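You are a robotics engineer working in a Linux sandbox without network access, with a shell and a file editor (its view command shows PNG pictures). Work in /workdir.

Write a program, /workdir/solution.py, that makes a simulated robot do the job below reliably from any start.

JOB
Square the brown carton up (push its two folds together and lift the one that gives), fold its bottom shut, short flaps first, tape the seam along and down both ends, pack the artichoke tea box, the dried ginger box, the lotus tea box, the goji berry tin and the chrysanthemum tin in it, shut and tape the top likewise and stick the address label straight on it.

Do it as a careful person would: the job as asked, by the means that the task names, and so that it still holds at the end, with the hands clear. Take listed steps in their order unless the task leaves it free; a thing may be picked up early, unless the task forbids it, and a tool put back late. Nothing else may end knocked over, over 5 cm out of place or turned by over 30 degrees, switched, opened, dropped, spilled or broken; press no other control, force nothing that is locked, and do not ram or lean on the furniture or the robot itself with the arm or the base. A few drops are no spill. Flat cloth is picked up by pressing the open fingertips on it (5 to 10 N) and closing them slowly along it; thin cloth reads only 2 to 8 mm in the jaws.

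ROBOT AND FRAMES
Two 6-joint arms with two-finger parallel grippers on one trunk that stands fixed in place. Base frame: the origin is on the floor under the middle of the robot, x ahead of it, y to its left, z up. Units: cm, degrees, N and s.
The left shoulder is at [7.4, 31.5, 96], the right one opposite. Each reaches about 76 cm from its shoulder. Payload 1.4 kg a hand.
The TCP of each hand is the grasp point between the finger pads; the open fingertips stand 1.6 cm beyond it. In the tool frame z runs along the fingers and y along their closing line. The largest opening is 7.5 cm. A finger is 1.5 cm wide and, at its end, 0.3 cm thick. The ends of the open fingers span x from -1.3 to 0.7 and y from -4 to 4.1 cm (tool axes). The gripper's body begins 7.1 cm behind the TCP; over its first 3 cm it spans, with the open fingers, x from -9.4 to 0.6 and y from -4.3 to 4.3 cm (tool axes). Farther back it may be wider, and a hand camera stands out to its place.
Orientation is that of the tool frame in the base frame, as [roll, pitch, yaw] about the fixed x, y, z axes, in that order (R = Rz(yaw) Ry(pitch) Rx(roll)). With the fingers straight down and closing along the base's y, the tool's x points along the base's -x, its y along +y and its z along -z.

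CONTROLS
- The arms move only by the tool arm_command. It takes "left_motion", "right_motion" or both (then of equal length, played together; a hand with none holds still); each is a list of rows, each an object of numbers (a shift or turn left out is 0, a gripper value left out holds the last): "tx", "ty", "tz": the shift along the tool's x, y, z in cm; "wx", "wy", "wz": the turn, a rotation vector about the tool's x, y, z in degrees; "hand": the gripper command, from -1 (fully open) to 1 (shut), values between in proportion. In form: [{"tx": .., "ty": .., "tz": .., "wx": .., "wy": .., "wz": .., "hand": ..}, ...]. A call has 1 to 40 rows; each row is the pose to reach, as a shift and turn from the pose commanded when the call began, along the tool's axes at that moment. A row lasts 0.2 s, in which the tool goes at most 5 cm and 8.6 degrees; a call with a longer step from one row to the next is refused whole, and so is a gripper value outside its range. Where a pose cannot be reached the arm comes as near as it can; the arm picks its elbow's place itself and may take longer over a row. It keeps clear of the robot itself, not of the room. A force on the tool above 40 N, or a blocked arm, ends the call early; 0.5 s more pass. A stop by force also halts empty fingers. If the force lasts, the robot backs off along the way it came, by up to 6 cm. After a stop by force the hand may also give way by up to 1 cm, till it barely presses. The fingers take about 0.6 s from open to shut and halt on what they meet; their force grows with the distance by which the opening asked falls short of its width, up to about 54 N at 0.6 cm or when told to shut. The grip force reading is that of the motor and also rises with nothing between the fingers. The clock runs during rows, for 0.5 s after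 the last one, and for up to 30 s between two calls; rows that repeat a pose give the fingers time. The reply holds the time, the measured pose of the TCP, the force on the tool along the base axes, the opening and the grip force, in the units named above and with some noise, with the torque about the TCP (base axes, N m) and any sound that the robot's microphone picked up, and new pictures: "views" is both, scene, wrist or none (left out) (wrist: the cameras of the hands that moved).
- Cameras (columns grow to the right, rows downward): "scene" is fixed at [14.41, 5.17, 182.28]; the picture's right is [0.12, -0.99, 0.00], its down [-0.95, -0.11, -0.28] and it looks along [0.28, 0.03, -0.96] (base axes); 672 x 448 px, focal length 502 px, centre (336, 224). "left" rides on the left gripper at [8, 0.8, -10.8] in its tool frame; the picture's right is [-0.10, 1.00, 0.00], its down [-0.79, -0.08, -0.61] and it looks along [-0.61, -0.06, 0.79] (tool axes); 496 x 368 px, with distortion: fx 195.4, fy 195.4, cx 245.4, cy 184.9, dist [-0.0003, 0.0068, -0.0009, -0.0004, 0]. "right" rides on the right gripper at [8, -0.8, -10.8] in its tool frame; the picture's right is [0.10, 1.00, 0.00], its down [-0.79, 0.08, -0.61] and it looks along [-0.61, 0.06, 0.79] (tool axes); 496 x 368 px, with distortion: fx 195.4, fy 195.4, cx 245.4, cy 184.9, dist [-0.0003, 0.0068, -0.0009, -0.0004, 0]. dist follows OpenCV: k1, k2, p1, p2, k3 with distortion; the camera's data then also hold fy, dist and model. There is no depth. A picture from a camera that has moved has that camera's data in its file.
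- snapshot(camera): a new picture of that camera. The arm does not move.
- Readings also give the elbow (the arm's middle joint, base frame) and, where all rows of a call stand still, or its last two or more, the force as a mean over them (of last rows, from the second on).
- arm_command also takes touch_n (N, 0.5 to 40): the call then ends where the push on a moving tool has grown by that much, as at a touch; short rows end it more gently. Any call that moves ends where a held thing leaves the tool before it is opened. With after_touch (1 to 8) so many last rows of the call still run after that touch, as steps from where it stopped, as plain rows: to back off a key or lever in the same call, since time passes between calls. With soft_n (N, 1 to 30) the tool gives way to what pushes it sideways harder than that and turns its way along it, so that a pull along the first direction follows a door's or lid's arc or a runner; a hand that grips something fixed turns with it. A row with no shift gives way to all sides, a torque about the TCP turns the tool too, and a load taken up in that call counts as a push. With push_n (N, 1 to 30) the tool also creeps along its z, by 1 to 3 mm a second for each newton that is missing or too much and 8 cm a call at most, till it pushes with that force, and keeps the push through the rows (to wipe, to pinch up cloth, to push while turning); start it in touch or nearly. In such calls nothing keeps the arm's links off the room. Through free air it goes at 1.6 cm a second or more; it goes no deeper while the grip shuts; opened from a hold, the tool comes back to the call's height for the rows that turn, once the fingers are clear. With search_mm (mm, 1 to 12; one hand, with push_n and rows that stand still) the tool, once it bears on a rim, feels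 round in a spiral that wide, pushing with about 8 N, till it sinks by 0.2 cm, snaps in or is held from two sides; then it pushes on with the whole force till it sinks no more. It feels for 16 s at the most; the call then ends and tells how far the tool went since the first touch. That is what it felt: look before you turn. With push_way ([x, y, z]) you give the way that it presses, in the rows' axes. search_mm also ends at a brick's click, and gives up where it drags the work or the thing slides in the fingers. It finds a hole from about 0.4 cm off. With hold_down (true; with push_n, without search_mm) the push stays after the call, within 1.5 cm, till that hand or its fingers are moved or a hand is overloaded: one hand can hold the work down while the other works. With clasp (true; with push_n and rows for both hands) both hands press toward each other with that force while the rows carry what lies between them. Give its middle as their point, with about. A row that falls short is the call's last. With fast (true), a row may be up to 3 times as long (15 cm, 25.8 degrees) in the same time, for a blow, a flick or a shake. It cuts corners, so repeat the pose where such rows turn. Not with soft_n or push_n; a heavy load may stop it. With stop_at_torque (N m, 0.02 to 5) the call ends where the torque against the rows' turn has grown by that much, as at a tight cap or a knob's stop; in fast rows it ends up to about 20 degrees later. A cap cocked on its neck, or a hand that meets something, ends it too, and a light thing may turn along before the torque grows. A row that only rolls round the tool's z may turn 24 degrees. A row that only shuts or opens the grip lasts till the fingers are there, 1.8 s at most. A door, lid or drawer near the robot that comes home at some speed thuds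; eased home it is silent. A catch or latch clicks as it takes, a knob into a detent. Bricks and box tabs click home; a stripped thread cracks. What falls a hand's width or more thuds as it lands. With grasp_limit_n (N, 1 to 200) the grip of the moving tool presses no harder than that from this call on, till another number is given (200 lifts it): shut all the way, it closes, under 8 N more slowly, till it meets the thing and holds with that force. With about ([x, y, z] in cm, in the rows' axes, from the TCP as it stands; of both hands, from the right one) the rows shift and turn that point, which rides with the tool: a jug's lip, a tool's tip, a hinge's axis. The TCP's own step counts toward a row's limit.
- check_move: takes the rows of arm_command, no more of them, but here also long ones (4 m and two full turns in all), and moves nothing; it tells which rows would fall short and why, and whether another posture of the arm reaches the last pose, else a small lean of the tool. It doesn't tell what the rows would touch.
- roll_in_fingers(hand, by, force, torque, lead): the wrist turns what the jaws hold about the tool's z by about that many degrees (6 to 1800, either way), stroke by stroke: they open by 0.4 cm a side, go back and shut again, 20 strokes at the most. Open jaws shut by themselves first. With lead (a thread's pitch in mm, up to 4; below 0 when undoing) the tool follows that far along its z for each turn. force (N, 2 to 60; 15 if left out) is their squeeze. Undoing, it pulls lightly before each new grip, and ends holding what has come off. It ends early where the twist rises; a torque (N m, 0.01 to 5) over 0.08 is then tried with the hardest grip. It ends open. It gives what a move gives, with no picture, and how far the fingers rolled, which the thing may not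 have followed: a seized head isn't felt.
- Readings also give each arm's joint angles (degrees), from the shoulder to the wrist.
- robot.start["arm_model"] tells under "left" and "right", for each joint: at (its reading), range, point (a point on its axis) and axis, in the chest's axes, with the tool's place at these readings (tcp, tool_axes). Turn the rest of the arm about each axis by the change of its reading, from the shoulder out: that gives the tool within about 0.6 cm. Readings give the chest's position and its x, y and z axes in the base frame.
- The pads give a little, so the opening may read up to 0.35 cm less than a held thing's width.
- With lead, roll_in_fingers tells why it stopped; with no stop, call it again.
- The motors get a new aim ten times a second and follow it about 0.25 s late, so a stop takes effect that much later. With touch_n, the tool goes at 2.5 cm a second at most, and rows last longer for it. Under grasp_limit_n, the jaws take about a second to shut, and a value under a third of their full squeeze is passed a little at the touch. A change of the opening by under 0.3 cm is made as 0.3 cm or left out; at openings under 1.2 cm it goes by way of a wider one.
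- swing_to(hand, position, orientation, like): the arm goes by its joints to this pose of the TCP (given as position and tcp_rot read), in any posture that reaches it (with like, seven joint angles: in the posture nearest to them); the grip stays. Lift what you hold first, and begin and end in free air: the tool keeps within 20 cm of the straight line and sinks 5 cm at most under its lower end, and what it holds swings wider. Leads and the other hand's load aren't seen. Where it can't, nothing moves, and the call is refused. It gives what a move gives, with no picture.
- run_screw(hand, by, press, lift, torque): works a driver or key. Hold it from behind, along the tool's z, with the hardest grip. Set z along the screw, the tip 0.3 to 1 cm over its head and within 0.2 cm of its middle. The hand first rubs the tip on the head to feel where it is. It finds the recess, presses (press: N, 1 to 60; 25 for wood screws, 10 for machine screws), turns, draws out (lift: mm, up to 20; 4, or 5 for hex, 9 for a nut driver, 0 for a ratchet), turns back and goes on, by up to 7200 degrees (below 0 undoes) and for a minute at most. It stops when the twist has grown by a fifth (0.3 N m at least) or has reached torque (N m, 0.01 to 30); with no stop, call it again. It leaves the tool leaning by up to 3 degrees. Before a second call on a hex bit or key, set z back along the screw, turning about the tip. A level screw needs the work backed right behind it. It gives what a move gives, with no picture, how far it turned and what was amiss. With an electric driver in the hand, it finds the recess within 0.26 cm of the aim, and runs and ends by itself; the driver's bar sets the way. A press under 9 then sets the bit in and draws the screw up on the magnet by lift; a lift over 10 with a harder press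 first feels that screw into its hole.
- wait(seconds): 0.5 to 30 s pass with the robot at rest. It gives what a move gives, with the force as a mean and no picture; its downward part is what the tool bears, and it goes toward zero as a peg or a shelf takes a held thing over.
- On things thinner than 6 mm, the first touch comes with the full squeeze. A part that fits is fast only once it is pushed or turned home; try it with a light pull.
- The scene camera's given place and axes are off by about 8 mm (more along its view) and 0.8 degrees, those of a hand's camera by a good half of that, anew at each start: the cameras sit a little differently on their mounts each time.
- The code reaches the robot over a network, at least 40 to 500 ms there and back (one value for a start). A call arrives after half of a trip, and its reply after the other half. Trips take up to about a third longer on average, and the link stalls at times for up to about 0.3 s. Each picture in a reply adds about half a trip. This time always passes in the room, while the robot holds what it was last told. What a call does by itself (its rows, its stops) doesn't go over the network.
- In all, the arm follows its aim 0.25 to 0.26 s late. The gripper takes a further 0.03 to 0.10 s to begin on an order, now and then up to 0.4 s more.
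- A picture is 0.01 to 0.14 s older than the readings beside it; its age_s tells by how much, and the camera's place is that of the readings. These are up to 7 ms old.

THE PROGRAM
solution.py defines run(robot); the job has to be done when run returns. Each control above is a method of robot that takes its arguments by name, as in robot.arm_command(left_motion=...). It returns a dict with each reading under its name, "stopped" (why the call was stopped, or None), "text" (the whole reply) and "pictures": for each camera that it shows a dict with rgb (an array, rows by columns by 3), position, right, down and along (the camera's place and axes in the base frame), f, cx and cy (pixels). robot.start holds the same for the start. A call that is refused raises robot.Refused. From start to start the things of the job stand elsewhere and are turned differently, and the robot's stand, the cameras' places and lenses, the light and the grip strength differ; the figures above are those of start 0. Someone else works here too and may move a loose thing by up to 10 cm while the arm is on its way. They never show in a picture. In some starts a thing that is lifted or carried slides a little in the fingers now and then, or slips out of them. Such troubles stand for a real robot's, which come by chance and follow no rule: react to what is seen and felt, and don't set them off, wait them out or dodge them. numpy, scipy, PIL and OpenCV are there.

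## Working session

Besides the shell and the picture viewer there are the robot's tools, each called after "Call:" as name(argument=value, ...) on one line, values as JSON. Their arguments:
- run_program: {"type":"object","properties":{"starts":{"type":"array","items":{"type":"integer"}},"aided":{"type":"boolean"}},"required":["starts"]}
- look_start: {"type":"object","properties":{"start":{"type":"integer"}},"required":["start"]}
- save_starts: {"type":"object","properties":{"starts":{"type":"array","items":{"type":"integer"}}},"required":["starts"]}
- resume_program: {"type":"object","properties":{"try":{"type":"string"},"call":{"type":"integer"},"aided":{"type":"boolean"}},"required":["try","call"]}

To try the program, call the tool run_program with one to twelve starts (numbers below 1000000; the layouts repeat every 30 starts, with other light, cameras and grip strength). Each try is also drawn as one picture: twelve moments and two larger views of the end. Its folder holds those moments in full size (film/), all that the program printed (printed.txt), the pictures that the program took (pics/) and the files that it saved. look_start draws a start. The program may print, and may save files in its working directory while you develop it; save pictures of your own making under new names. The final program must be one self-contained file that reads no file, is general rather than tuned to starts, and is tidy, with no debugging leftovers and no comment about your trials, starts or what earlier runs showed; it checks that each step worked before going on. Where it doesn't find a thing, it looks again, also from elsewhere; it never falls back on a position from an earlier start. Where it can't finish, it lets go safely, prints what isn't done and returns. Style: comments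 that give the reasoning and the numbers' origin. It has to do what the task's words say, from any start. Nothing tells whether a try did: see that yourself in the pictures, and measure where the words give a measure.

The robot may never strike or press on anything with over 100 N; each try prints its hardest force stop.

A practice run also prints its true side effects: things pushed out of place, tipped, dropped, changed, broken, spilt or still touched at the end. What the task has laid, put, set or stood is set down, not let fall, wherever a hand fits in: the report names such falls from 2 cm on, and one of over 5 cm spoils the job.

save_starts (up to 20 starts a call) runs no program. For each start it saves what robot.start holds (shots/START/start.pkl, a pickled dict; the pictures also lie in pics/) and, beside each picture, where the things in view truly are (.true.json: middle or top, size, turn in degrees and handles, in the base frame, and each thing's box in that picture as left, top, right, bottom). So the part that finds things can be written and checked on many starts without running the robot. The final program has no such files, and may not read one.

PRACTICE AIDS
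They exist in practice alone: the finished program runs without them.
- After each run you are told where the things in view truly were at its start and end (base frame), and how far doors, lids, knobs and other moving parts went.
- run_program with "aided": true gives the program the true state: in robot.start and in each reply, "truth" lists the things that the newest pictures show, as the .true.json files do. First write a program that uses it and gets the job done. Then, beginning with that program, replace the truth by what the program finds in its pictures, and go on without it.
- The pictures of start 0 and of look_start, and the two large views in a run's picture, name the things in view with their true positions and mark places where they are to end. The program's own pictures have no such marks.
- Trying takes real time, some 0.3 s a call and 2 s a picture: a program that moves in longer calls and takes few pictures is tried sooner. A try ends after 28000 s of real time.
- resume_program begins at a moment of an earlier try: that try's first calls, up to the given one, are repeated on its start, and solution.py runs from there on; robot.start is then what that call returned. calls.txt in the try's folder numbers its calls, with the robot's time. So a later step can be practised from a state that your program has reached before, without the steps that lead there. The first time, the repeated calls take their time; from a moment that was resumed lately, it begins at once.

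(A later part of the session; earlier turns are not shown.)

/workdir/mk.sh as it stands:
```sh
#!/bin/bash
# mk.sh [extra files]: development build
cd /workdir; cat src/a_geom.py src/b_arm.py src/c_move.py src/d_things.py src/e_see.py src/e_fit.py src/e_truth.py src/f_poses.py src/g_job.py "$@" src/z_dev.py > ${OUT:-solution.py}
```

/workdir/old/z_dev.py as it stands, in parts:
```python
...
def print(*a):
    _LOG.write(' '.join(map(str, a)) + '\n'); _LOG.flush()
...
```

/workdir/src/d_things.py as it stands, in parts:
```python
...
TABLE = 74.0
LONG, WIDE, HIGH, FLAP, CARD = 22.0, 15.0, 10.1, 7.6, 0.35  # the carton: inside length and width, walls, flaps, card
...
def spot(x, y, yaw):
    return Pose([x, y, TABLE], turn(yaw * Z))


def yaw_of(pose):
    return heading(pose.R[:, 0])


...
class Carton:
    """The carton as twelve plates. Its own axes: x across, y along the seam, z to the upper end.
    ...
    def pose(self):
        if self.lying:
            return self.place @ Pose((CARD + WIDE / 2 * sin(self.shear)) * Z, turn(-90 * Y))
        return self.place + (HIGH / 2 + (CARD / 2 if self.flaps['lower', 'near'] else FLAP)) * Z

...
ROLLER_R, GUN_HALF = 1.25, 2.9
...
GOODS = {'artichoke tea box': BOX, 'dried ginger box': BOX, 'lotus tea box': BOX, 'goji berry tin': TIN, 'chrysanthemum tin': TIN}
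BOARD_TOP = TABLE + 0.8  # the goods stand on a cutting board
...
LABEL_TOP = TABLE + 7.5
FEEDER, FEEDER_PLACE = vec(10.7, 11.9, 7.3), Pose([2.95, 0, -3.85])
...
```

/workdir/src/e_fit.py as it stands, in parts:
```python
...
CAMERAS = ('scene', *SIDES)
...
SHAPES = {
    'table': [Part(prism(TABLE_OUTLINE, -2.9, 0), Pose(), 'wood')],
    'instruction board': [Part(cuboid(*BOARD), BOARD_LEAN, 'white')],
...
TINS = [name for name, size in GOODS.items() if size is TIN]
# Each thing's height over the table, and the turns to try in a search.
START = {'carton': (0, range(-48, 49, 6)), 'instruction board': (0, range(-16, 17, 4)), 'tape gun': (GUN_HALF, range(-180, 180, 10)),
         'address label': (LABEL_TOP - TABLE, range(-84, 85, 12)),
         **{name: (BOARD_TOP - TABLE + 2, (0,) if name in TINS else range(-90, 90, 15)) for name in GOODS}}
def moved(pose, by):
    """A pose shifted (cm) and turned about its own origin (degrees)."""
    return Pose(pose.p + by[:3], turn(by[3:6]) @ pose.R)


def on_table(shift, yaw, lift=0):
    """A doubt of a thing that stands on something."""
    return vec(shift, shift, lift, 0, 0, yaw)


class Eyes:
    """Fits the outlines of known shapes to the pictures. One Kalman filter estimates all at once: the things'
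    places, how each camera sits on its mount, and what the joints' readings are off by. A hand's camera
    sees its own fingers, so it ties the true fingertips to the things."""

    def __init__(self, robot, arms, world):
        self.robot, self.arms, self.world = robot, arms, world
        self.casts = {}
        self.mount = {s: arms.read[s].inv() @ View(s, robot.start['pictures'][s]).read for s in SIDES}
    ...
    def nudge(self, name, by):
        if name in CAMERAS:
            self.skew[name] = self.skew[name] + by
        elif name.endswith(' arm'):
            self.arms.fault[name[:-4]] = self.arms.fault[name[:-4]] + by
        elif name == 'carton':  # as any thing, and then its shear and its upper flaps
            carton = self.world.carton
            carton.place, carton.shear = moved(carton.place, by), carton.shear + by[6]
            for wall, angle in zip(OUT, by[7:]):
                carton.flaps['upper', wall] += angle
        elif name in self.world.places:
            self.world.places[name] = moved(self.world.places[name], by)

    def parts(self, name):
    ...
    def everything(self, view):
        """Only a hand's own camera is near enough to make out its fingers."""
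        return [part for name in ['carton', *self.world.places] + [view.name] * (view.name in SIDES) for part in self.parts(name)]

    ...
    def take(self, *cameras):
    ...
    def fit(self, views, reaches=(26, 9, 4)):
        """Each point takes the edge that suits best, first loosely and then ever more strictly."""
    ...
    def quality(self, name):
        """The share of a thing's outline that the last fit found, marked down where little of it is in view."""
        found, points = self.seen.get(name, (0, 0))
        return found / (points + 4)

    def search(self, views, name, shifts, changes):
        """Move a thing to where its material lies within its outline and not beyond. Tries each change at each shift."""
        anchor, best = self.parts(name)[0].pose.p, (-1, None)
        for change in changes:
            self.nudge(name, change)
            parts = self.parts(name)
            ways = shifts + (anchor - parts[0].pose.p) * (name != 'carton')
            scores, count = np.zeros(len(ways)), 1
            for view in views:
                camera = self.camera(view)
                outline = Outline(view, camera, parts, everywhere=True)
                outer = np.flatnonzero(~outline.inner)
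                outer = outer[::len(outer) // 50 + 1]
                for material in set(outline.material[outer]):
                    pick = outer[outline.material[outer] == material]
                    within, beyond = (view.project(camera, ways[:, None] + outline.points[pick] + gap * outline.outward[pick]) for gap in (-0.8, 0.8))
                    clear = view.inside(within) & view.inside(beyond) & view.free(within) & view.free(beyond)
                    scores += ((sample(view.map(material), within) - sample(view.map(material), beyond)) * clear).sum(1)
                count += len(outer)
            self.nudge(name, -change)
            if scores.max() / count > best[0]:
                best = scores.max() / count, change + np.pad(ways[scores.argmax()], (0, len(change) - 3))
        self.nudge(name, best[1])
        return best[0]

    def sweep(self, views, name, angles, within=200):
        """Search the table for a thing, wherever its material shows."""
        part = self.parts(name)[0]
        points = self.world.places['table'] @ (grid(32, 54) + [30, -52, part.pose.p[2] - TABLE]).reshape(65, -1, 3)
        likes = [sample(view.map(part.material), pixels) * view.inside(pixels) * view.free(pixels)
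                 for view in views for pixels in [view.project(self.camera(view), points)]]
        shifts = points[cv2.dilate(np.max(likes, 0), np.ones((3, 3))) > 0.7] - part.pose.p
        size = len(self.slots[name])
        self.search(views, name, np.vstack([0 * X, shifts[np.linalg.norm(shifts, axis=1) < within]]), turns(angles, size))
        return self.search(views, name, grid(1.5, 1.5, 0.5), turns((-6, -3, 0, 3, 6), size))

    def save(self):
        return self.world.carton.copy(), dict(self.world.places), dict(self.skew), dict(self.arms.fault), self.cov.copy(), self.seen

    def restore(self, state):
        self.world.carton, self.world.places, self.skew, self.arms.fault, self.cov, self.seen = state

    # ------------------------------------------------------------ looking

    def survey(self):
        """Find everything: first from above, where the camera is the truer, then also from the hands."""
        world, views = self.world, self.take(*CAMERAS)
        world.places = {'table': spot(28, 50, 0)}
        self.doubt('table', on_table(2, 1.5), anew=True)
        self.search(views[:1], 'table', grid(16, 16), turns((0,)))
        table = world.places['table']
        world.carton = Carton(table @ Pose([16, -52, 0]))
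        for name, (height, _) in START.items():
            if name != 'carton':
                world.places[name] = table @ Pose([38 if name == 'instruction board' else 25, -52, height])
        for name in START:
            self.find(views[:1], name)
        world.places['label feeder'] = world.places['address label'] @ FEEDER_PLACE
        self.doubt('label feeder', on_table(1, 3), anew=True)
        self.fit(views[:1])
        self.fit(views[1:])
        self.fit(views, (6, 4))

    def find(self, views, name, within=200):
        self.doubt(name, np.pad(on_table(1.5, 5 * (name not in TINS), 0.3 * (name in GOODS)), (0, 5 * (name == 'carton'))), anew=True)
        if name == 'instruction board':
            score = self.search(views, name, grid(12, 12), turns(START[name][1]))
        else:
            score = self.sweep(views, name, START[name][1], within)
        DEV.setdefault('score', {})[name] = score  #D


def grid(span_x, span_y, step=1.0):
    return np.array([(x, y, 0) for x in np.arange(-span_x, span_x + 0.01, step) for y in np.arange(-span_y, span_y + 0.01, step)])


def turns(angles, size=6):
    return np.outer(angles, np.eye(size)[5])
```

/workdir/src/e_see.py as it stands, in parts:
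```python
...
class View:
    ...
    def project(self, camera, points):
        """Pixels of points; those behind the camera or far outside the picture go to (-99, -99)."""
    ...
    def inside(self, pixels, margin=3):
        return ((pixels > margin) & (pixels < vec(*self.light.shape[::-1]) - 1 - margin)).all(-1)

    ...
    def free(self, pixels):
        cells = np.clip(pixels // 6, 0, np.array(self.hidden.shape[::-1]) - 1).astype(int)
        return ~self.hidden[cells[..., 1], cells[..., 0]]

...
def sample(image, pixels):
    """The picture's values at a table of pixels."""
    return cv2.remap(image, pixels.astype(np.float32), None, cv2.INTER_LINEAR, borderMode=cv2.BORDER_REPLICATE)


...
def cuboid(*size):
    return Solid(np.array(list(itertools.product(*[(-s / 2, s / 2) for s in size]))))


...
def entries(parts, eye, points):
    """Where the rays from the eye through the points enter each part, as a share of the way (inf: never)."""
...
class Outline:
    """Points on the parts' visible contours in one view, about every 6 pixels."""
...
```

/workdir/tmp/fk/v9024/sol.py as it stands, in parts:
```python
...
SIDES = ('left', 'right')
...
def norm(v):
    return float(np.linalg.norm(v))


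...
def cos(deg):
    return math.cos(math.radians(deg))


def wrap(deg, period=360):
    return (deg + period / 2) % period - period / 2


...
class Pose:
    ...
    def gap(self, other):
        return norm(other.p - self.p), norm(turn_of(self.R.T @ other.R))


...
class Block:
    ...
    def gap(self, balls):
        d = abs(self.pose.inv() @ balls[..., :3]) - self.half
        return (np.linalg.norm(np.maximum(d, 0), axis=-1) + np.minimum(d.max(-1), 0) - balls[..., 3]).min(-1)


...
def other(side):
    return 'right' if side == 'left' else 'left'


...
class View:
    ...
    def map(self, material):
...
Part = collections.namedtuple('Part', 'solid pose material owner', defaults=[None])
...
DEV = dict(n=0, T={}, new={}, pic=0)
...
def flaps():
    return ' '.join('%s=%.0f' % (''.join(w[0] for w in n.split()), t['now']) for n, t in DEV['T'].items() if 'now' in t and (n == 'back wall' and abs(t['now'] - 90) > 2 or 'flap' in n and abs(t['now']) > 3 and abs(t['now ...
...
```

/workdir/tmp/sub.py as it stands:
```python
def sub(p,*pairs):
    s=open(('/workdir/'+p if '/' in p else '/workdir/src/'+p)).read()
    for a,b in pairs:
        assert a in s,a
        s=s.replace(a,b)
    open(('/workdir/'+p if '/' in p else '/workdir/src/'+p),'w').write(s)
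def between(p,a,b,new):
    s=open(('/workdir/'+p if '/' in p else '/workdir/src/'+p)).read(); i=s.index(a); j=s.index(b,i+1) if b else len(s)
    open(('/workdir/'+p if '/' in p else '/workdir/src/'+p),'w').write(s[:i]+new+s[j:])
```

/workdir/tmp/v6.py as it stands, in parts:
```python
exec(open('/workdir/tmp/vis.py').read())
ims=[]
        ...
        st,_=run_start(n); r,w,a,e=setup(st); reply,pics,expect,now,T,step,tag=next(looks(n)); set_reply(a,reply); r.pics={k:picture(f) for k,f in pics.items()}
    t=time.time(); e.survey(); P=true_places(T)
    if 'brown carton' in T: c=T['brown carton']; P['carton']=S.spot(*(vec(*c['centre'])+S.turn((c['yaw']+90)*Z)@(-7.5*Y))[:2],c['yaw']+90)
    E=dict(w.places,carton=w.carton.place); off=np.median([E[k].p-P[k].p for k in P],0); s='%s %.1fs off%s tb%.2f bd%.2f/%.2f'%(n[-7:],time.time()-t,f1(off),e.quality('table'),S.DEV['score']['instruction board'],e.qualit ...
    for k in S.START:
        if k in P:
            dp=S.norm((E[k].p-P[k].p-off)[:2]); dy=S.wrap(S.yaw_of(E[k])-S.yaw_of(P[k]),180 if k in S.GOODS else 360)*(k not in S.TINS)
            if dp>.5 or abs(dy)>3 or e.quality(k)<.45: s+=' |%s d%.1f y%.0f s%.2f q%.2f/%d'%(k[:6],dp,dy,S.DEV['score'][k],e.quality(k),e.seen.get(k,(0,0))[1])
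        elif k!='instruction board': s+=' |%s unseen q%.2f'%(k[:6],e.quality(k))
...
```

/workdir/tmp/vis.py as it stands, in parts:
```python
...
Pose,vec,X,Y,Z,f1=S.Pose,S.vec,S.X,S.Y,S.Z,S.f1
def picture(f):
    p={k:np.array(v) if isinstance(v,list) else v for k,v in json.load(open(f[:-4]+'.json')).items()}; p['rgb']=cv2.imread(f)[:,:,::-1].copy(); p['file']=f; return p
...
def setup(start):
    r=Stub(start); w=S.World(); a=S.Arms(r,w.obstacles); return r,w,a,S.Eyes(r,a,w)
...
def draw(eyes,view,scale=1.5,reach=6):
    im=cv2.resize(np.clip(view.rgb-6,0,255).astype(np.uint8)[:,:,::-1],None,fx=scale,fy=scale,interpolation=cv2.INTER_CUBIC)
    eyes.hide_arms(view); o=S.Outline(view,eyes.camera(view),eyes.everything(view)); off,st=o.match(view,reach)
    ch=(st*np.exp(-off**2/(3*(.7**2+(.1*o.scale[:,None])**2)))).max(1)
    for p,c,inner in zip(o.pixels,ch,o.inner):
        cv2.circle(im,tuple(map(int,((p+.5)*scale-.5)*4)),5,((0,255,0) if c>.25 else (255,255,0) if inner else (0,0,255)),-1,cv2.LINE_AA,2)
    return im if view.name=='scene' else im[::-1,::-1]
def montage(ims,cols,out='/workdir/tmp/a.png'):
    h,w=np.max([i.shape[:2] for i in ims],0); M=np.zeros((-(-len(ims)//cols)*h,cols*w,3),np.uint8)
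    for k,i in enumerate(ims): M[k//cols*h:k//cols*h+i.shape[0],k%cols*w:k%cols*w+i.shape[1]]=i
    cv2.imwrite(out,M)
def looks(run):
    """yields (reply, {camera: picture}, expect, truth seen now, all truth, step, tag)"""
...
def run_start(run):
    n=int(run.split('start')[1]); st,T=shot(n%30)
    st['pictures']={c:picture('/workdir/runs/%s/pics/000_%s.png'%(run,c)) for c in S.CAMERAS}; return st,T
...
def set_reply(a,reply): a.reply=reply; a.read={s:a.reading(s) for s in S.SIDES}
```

```bash
cd /workdir && python3 - <<'E'
import sys,json; sys.path.insert(0,'/workdir/tmp')
from sub import *
between('e_fit.py',"    def sweep","    def save",'''    def sweep(self, views, name, angles, within=200):
        """Search the table for a thing, wherever its material shows and no other thing accounts for that."""
        part = self.parts(name)[0]
        others = [other for other in self.everything(views[0]) if other.owner not in (name, 'label feeder') and other.material != 'wood']
        points = self.world.places['table'] @ (grid(32, 54) + [30, -52, part.pose.p[2] - TABLE])
        shows = np.zeros(len(points), bool)
        for view in views:
            camera = self.camera(view)
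            pixels = view.project(camera, points)
            like = sample(view.map(part.material), pixels.reshape(65, -1, 2))
            shows |= ((cv2.dilate(like, np.ones((3, 3))).ravel() > 0.7) & view.inside(pixels) & view.free(pixels)
                      & np.isinf(entries(others, camera.p, points).min(1)))
        shifts, size = points[shows] - part.pose.p, len(self.slots[name])
        self.search(views, name, np.vstack([0 * X, shifts[np.linalg.norm(shifts, axis=1) < within]]), turns(angles, size))
        return self.search(views, name, grid(1.5, 1.5, 0.5), turns((-6, -3, 0, 3, 6), size))

''')
sub('e_fit.py',("((sample(view.map(material), within) - sample(view.map(material), beyond)) * clear)","((sample(view.map(material), within) ** 2 - sample(view.map(material), beyond) ** 2) * clear)"),
("Pose(), 'wood')],","Pose(), 'wood'), Part(cuboid(16, 18, 6), Pose([51, -14, 3]), None)],  # with the ornament on it"),
("""        world.carton = Carton(table @ Pose([16, -52, 0]))
        for name, (height, _) in START.items():
            if name != 'carton':
                world.places[name] = table @ Pose([38 if name == 'instruction board' else 25, -52, height])
        for name in START:
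            self.find(views[:1], name)
""","""        for name, (height, _) in START.items():
            if name == 'carton':
                world.carton = Carton(table @ Pose([16, -52, 0]))
            else:
                world.places[name] = table @ Pose([38 if name == 'instruction board' else 25, -52, height])
            self.find(views[:1], name)
"""),("world.places = {'table': spot(28, 50, 0)}","world.carton, world.places = None, {'table': spot(28, 50, 0)}"),
("START = {'carton': (0, range(-48, 49, 6)), 'instruction board': (0, range(-16, 17, 4)),","START = {'instruction board': (0, range(-16, 17, 4)), 'carton': (0, range(-48, 49, 6)),"),
("other.owner not in (name, 'label feeder')","other.owner not in (name, 'label feeder', 'carton')"))
E
(python3 tmp/v6.py $(seq 0 14) 026_start0 026_start17 026_start18 026_start2 > tmp/f1.txt 2>&1 & O=b python3 tmp/v6.py $(seq 15 29) 026_start21 026_start29 027_start7 027_start1 027_start24 > tmp/f2.txt 2>&1; wait); cat tmp/f1.txt tmp/f2.txt | sed 's/|tape g unseen q0.[789].//; s/ off([^)]*)//' | cut -c1-200
```

```text
0 3.4s tb0.83 bd0.71/0.88 |artich d0.1 y3 s0.64 q0.64/22
1 3.5s tb0.87 bd0.81/0.89
2 2.9s tb0.88 bd0.53/0.86 |carton d0.5 y1 s0.44 q0.80/341  |addres d17.0 y-56 s0.32 q0.06/16
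3 3.4s tb0.91 bd0.61/0.91 |addres d0.6 y-1 s0.95 q0.88/30
4 2.3s tb0.90 bd0.67/0.87  |addres d30.9 y76 s0.26 q0.25/22 |dried  d0.9 y-9 s0.64 q0.60/25
5 2.6s tb0.90 bd0.58/0.90  |addres d24.5 y-19 s0.32 q0.21/38 |artich d0.1 y-5 s0.61 q0.67/23
6 3.0s tb0.93 bd0.57/0.90  |addres d25.3 y-101 s0.33 q0.21/54
7 2.9s tb0.90 bd0.49/0.88  |addres d38.5 y57 s0.28 q0.20/31
8 2.7s tb0.70 bd0.53/0.83 |tape g d17.9 y-25 s0.12 q0.11/70 |dried  d0.1 y-4 s0.67 q0.55/17 |lotus  d0.1 y-3 s0.27 q0.62/9 |goji b d0.6 y0 s0.33 q0.55/6 |chrysa d2.3 y-0 s0.47 q0.38/12
9 3.1s tb0.80 bd0.82/0.93  |addres d0.6 y-1 s0.94 q0.92/47
10 3.1s tb0.79 bd0.69/0.83
11 3.2s tb0.80 bd0.75/0.92 |addres d0.7 y-1 s0.94 q0.92/48
12 3.1s tb0.78 bd0.61/0.84
13 3.3s tb0.93 bd0.70/0.88  |dried  d0.9 y18 s0.63 q0.50/43
14 3.5s tb0.85 bd0.64/0.83  |addres d0.9 y-1 s0.94 q0.90/38
_start0 3.6s tb0.82 bd0.73/0.91 |tape g d23.8 y-161 s0.59 q0.62/169
start17 2.9s tb0.93 bd0.53/0.86 |tape g d23.7 y-164 s0.54 q0.61/176
start18 3.1s tb0.79 bd0.62/0.85
_start2 2.3s tb0.92 bd0.51/0.83 |tape g d18.7 y-103 s0.56 q0.67/161
15 2.8s tb0.89 bd0.75/0.92 |addres d0.7 y1 s0.95 q0.91/40 |artich d0.5 y5 s0.59 q0.64/17 |dried  d0.5 y12 s0.71 q0.60/24
16 3.2s tb0.83 bd0.76/0.89
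17 3.2s tb0.90 bd0.52/0.87
18 3.1s tb0.77 bd0.62/0.87
19 3.2s tb0.84 bd0.60/0.82 |addres d0.9 y-1 s0.95 q0.88/30
20 3.2s tb0.87 bd0.65/0.80  |addres d0.5 y-1 s0.63 q0.93/60 |goji b d32.4 y0 s0.36 q0.06/31
21 3.2s tb0.93 bd0.37/0.75  |addres d26.4 y4 s0.29 q0.23/39
22 3.0s tb0.92 bd0.73/0.83 |lotus  d3.2 y83 s0.21 q0.21/26
23 3.6s tb0.88 bd0.45/0.80 |artich d0.2 y6 s0.63 q0.51/27
24 3.8s tb0.78 bd0.79/0.94 |carton unseen q0.83
25 3.4s tb0.86 bd0.58/0.87  |addres d22.4 y75 s0.35 q0.23/25
26 3.3s tb0.80 bd0.59/0.89  |dried  d1.3 y0 s0.57 q0.58/27
27 3.4s tb0.86 bd0.45/0.78  |addres d0.7 y0 s0.47 q0.86/25
28 2.9s tb0.81 bd0.72/0.87 |carton unseen q0.37 |tape g d35.2 y74 s0.08 q0.11/58 |addres d0.6 y-1 s0.94 q0.93/56 |dried  d1.1 y20 s0.57 q0.39/12 |lotus  d3.0 y-30 s0.05 q0.19/23 |goji b d21.7 y0 s0.07
29 3.4s tb0.88 bd0.71/0.95 |artich d0.1 y-3 s0.70 q0.61/29
start21 3.3s tb0.94 bd0.50/0.81 |tape g d16.2 y-85 s0.25 q0.63/164 |dried  d17.5 y-44 s0.43 q0.41/33 |lotus  d37.1 y30 s0.00 q0.00/46
start29 2.6s tb0.82 bd0.72/0.93 |dried  d0.8 y-14 s0.60 q0.51/32
_start7 3.2s tb0.91 bd0.61/0.89 |tape g d15.1 y-78 s0.51 q0.78/143 |lotus  d2.2 y80 s0.10 q0.28/34
_start1 2.4s tb0.93 bd0.82/0.87 |tape g d23.1 y-146 s0.37 q0.61/192
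start24 3.0s tb0.75 bd0.78/0.89
```

```bash
cd /workdir && python3 - <<'E'
import sys,json; sys.path.insert(0,'/workdir/tmp')
from sub import *
between('e_fit.py',"    def survey(self):","def grid(",'''    def survey(self):
        """Find everything: the big things from above, which sets the hands' cameras right, and then the small
        ones in all pictures, since the arms hide some from above. Gives the names of those not found."""
        world, views = self.world, self.take(*CAMERAS)
        world.carton, world.places = None, {'table': spot(28, 50, 0)}
        self.doubt('table', on_table(2, 1.5), anew=True)
        self.search(views[:1], 'table', grid(16, 16), turns((0,)))
        middle = world.places['table'] @ Pose([25, -52, 0])
        world.places['instruction board'] = middle @ Pose(13 * X)
        self.doubt('instruction board', on_table(1.5, 4), anew=True)
        self.search(views[:1], 'instruction board', grid(12, 12), turns(range(-16, 17, 4)))
        world.carton = Carton(middle @ Pose(-9 * X))
        self.doubt('carton', carton_doubt(1.5, 5), anew=True)
        self.sweep(views[:1], 'carton', range(-48, 49, 6))
        self.fit(views[:1])
        self.fit(views[1:])
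        for name, (height, _) in LOOSE.items():
            world.places[name] = middle + height * Z
            self.find(views, name)
        self.fit(views, (12, 6, 4))
        return [name for name in ('table', 'carton', *LOOSE) if not self.sure(name)]

    def find(self, views, name, within=200):
        self.doubt(name, on_table(1.2, 8 * (name not in TINS), 0.3 * (name in GOODS)), anew=True)
        self.sweep(views, name, LOOSE[name][1] - (wrap(yaw_of(self.world.places[name]), 180) if name == 'address label' else 0), within)
        if name == 'address label':
            self.world.places['label feeder'] = self.world.places[name] @ FEEDER_PLACE
            self.doubt('label feeder', on_table(1.2, 5), anew=True)

    def sure(self, name):
        """Well matched, and by edges that fix its turn (the gun's round roll alone does not)."""
        yaw = self.slots[name][5]
        return self.quality(name) > 0.42 and self.cov[yaw, yaw] < (5 if name in GOODS else 2) ** 2

    def place(self, name):
        return self.world.carton.rim if name == 'carton' else self.world.places[name]

    def look(self, name, cameras, search):
        """Fit everything from where it is believed to be. If a search puts the thing elsewhere, fit from there too, and keep the better."""
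        views = self.take(*cameras)
        for side in SIDES:
            self.doubt(side + ' arm', DRIFT)
        for group in ([view for view in views if view.name == 'scene'], [view for view in views if view.name != 'scene']):
            if group:
                self.fit(group, (26, 8) if len(group) < len(views) else (26, 8, 4))
        if len(group) < len(views):
            self.fit(views, (4,))
        first, place, evidence = self.save(), self.place(name), self.evidence(name)
        search(views)
        shift, angle = self.place(name).gap(place)
        DEV['second'] = 0  #D
        if shift > 1.3 or angle > 8 or not self.sure(name):
            self.fit(views, (14, 7, 4))
            DEV['second'] = 1 + (self.evidence(name) > evidence)  #D
            if self.evidence(name) > evidence:
                return self.sure(name)
        self.restore(first)
        return self.sure(name)

    def look_at(self, name, *cameras):
        """Someone may have moved it by 10 cm."""
        self.doubt(name, on_table(0.5, 4 * (name not in TINS)))
        return self.look(name, cameras, lambda views: self.find(views, name, 15))

    def look_at_carton(self, *cameras, span=4, shears=(), flaps=3):
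        carton = self.world.carton
        doubt = carton_doubt(1, 4, 0.5 if carton.flaps['lower', 'near'] or carton.shear < 10 else 3, flaps)

        def search(views):
            changes = turns(np.arange(-5 * span, 5 * span + 1, 5), len(doubt))
            changes = np.vstack([changes + (shear - carton.shear) * np.eye(len(doubt))[6] for shear in (carton.shear, *shears)])
            self.search(views, 'carton', grid(span + 1, span + 1), changes)
            self.doubt('carton', doubt, anew=True)

        self.doubt('carton', doubt, anew=True)
        return self.look('carton', cameras or CAMERAS, search)


''')
sub('e_fit.py',("""START = {'instruction board': (0, range(-16, 17, 4)), 'carton': (0, range(-48, 49, 6)), 'tape gun': (GUN_HALF, range(-180, 180, 10)),
         'address label': (LABEL_TOP - TABLE, range(-84, 85, 12)),
         **{name: (BOARD_TOP - TABLE + 2, (0,) if name in TINS else range(-90, 90, 15)) for name in GOODS}}
""","""LOOSE = {'tape gun': (GUN_HALF, np.arange(-180, 180, 8)), 'address label': (LABEL_TOP - TABLE, np.arange(-84, 85, 12)),
         **{name: (BOARD_TOP - TABLE + 2, np.zeros(1) if name in TINS else np.arange(-90, 90, 15)) for name in GOODS}}
DRIFT = vec(0.2, 0.2, 0.2, 0.3, 0.3, 0.3)  # degrees by which a joint's error may differ from one look to the next
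"""),
("class Eyes:","""def carton_doubt(shift, yaw, shear=0.5, flaps=0):
    return np.r_[on_table(shift, yaw), shear, np.broadcast_to(flaps, 4)]


class Eyes:"""),
("            carton.place, carton.shear = moved(carton.place, by), carton.shear + by[6]\n","            carton.place = moved(carton.place, by)\n            floor, carton.shear = carton.floor, carton.shear + by[6]\n            carton.place = floor @ Pose(-WIDE / 2 * cos(carton.shear) * Y)\n"),
("    def search(self","    def evidence(self, name):\n        found, points = self.seen.get(name, (0, 0))\n        return found - 0.35 * points\n\n    def search(self"),
("        self.search(views, name, np.vstack([0 * X, shifts[np.linalg.norm(shifts, axis=1) < within]]), turns(angles, size))\n        return self.search(","        self.search(views, name, np.vstack([0 * X, shifts[np.linalg.norm(shifts, axis=1) < within]]), turns(angles, size))\n        self.search("),
("        self.nudge(name, best[1])\n        return best[0]\n","        self.nudge(name, best[1])\n"),
("best = self.parts(name)[0].pose.p, (-1, None)","best = self.parts(name)[0].pose.p, (-np.inf, None)"))
sub('tmp/v6.py',("e.survey();","miss=e.survey();"),("bd%.2f/%.2f'%(n[-7:],time.time()-t,f1(off),e.quality('table'),S.DEV['score']['instruction board'],e.quality('instruction board'))","bd%.2f %s'%(n[-7:],time.time()-t,f1(off),e.quality('table'),e.quality('instruction board'),[m[:4] for m in miss] or '')"),
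("for k in S.START:","for k in ('carton',*S.LOOSE):"),(" s%.2f q"," q"),("S.DEV['score'][k],",""),("if dp>.5 or abs(dy)>3 or e.quality(k)<.45","if dp>.9 or abs(dy)>4 or e.quality(k)<.45"))
E
(python3 tmp/v6.py $(seq 0 14) 026_start0 026_start17 026_start18 026_start2 > tmp/f1.txt 2>&1 & O=b python3 tmp/v6.py $(seq 15 29) 026_start21 026_start29 027_start7 027_start1 027_start24 > tmp/f2.txt 2>&1; wait); cat tmp/f1.txt tmp/f2.txt | sed 's/|tape g unseen q0.[789].//; s/ off([^)]*)//' | cut -c1-200
```

```text
0 5.2s tb0.83 bd0.87 
1 5.5s tb0.88 bd0.90 
2 4.8s tb0.86 bd0.78  |tape g unseen q0.47
3 4.8s tb0.91 bd0.91  |dried  d0.8 y-24 q0.54/20
4 4.4s tb0.90 bd0.90 ['goji']  |goji b d29.0 y0 q0.03/24
5 4.4s tb0.90 bd0.90 ['goji']  |goji b d30.7 y-0 q0.27/28
6 3.5s tb0.93 bd0.90  
7 3.5s tb0.92 bd0.87 ['goji']  |dried  d0.0 y-6 q0.69/32 |goji b d30.5 y0 q0.37/27
8 3.4s tb0.71 bd0.83 ['addr', 'chry'] |tape g d14.5 y74 q0.43/91 |dried  d25.0 y-40 q0.52/18 |chrysa d0.0 y-0 q0.41/23
9 3.9s tb0.81 bd0.93 ['goji']  |goji b d27.8 y-0 q0.25/40
10 4.4s tb0.80 bd0.83 ['goji'] |goji b d31.7 y-0 q0.16/24
11 3.7s tb0.79 bd0.92 
12 3.5s tb0.78 bd0.84 ['goji'] |goji b d26.2 y0 q0.28/20
13 4.1s tb0.93 bd0.87  
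14 5.1s tb0.85 bd0.83 ['goji']  |addres d1.0 y-1 q0.90/39 |goji b d29.1 y0 q0.08/18
_start0 5.5s tb0.82 bd0.92 
start17 5.5s tb0.94 bd0.87 
start18 5.5s tb0.77 bd0.86 ['goji'] |goji b d34.1 y-0 q0.28/32
_start2 5.5s tb0.91 bd0.84 
15 4.6s tb0.88 bd0.92  |dried  d0.4 y-20 q0.44/24
16 4.3s tb0.83 bd0.89  |artich d1.6 y8 q0.44/20
17 4.7s tb0.90 bd0.87 
18 4.8s tb0.73 bd0.86 ['tape'] |tape g d23.8 y-168 q0.34/171
19 5.2s tb0.82 bd0.83  |artich d0.6 y-11 q0.51/31
20 4.1s tb0.86 bd0.82 ['goji'] |tape g unseen q0.64 |goji b d0.1 y0 q0.40/31
21 5.3s tb0.93 bd0.74  
22 5.2s tb0.92 bd0.82 
23 4.9s tb0.86 bd0.73  |artich d0.5 y14 q0.52/23
24 5.1s tb0.77 bd0.94 ['drie'] |carton unseen q0.84 |dried  d1.4 y-42 q0.31/21
25 5.1s tb0.87 bd0.89  |tape g unseen q0.52
26 5.3s tb0.74 bd0.88 ['tape', 'goji'] |tape g unseen q0.50 |goji b d30.3 y0 q0.28/54 |chrysa d0.1 y-0 q0.43/21
27 5.0s tb0.84 bd0.77   |artich d0.1 y-4 q0.63/32
28 5.6s tb0.70 bd0.88 ['cart', 'tape', 'lotu'] |carton unseen q0.34 |tape g d23.8 y-154 q0.47/157 |dried  d1.4 y17 q0.52/15 |lotus  d17.9 y10 q0.25/49
29 4.9s tb0.89 bd0.95  |artich d0.2 y-6 q0.56/28
start21 5.9s tb0.94 bd0.79 
start29 5.4s tb0.81 bd0.94  |dried  d0.3 y-9 q0.62/33
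_start7 4.9s tb0.90 bd0.84 
_start1 4.1s tb0.93 bd0.87 
start24 5.3s tb0.77 bd0.89 
```

```bash
cd /workdir && cat > tmp/v7.py <<'E'
exec(open('/workdir/tmp/vis.py').read())
n=sys.argv[1]; st,_=run_start(n); r,w,a,e=setup(st); reply,pics,expect,now,T,step,tag=next(looks(n)); set_reply(a,reply); r.pics={k:picture(f) for k,f in pics.items()}
e.survey(); print(f1(w.places['goji berry tin'].p),T['goji berry tin']['centre'])
ims=[draw(e,v,1)[:368,:496] for v in e.views]
for ms in(('pink','green','red'),('yellow','orange','red')): ims+=[((lambda i:i) if v.name=='scene' else (lambda i:i[::-1,::-1]))(np.dstack([v.map(m) for m in ms])*255).astype(np.uint8)[:368,:496] for v in e.views]
montage(ims,3)
E
python3 tmp/v7.py 026_start18
```

```text
(41.7 41.7 76.7) [67.8, 20.7, 76.8]
```

View /workdir/tmp/a.png

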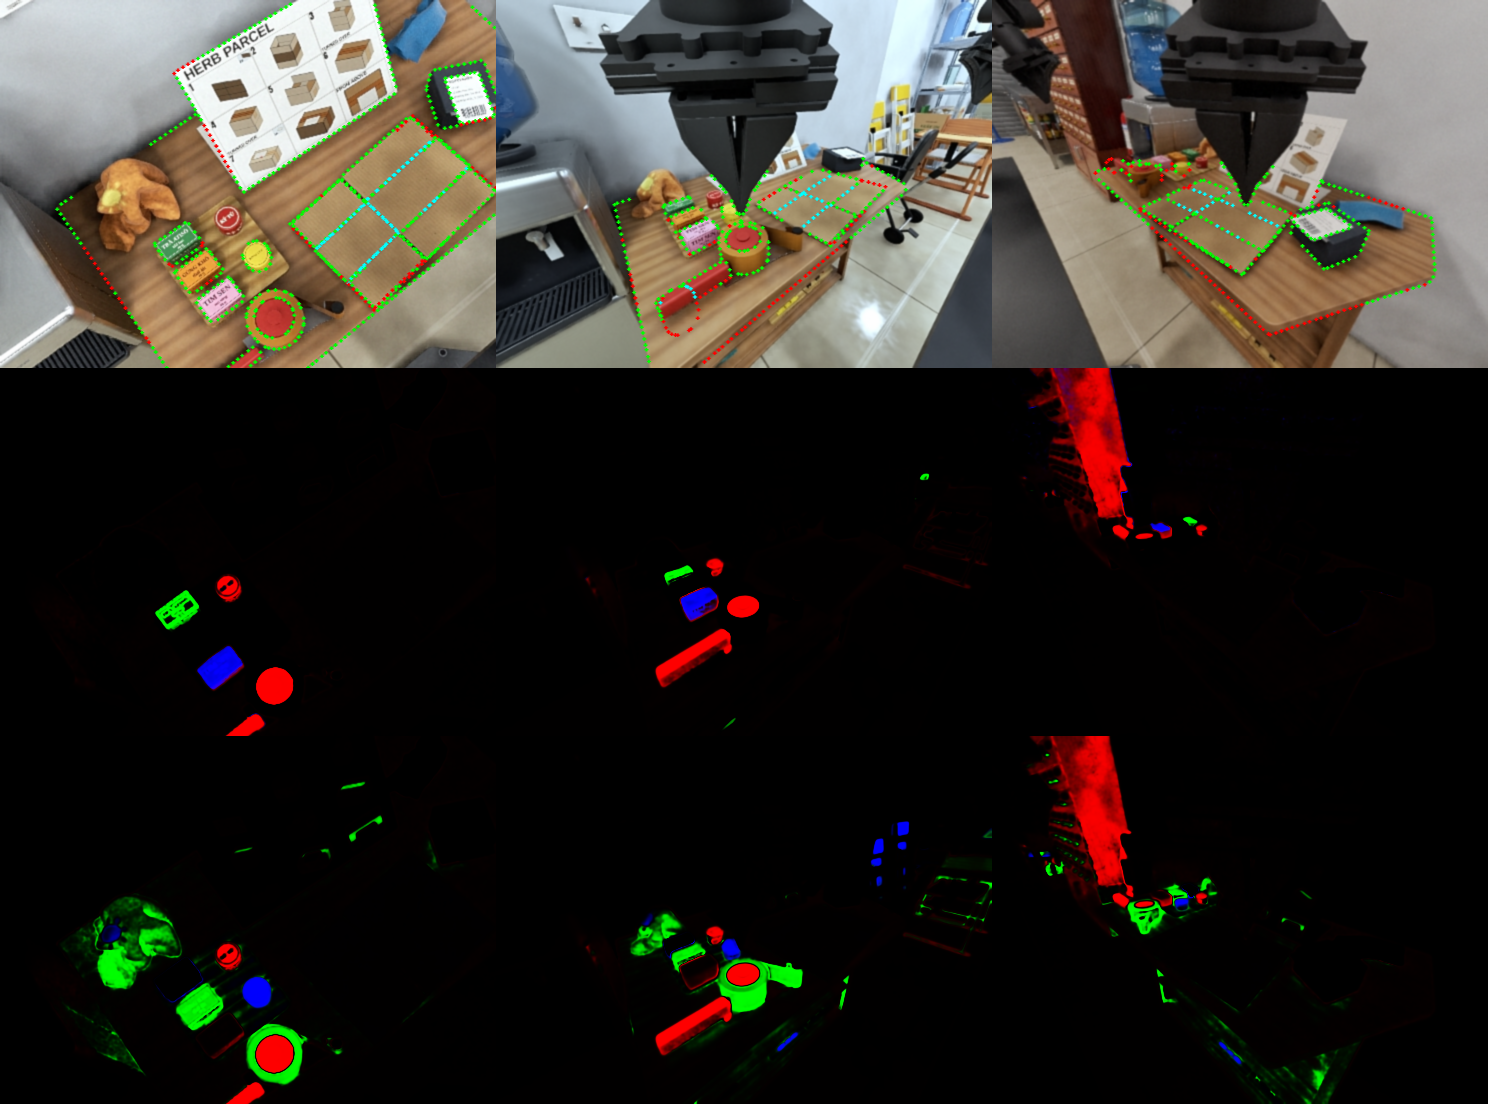

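```bash
cd /workdir && cat >> tmp/v7.py <<'E'
name='goji berry tin'; V=e.views
for p in ([68.3,20.9,76.8],[41.7,41.7,76.8]):
  for v in V:
    w.places[name]=w.places['table']@Pose([25,-52,2.8]); cam=e.camera(v); o=S.Outline(v,cam,e.parts(name),everywhere=True); sh=vec(*p)-w.places[name].p
    wi,be=[v.project(cam,sh+o.points[None]+g*o.outward) for g in(-.8,.8)]
    others=[x for x in e.everything(V[0]) if x.owner not in (name,'label feeder','carton') and x.material!='wood']; en=S.entries(others,cam.p,np.array([p]))[0]
    print(p,v.name,len(o.points),S.sample(v.map('red'),wi).mean().round(2),S.sample(v.map('red'),be).mean().round(2),v.free(wi).mean(),[(others[k].owner,en[k].round(2)) for k in np.flatnonzero(np.isfinite(en))])
E
python3 tmp/v7.py 026_start18
```

```text
(41.7 41.7 76.7) [67.8, 20.7, 76.8]
[68.3, 20.9, 76.8] scene 15 0.75 0.0 1.0 []
[68.3, 20.9, 76.8] left 9 0.59 0.01 0.8888888888888888 []
[68.3, 20.9, 76.8] right 9 0.33 0.0 0.5555555555555556 []
[41.7, 41.7, 76.8] scene 15 0.42 0.28 0.3333333333333333 []
[41.7, 41.7, 76.8] left 9 0.38 0.19 1.0 [('tape gun', np.float64(1.03))]
[41.7, 41.7, 76.8] right 9 0.38 0.2 1.0 [('tape gun', np.float64(1.03))]
```

```bash
cd /workdir && python3 - <<'E'
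s=open('/workdir/tmp/v7.py').read(); s=s[:s.index("name='goji")].replace("e.survey();","""old=e.search
def spy(views,name,shifts,changes):
    p=e.place(name).p; old(views,name,shifts,changes)
    if 'goji' in name: print(len(shifts),f1(p),'->',f1(e.place(name).p),np.linalg.norm(p+shifts-T[name]['centre'],axis=1).min())
e.search=spy
e.survey();""")
open('/workdir/tmp/v7.py','w').write(s)
E
python3 tmp/v7.py 026_start18
```

```text
189 (60.0 -4.0 76.8) -> (42.5 42.7 76.8) 0.29751824350037803
49 (42.5 42.7 76.8) -> (42.5 41.7 76.8) 31.426693744001682
(41.7 41.7 76.7) [67.8, 20.7, 76.8]
```

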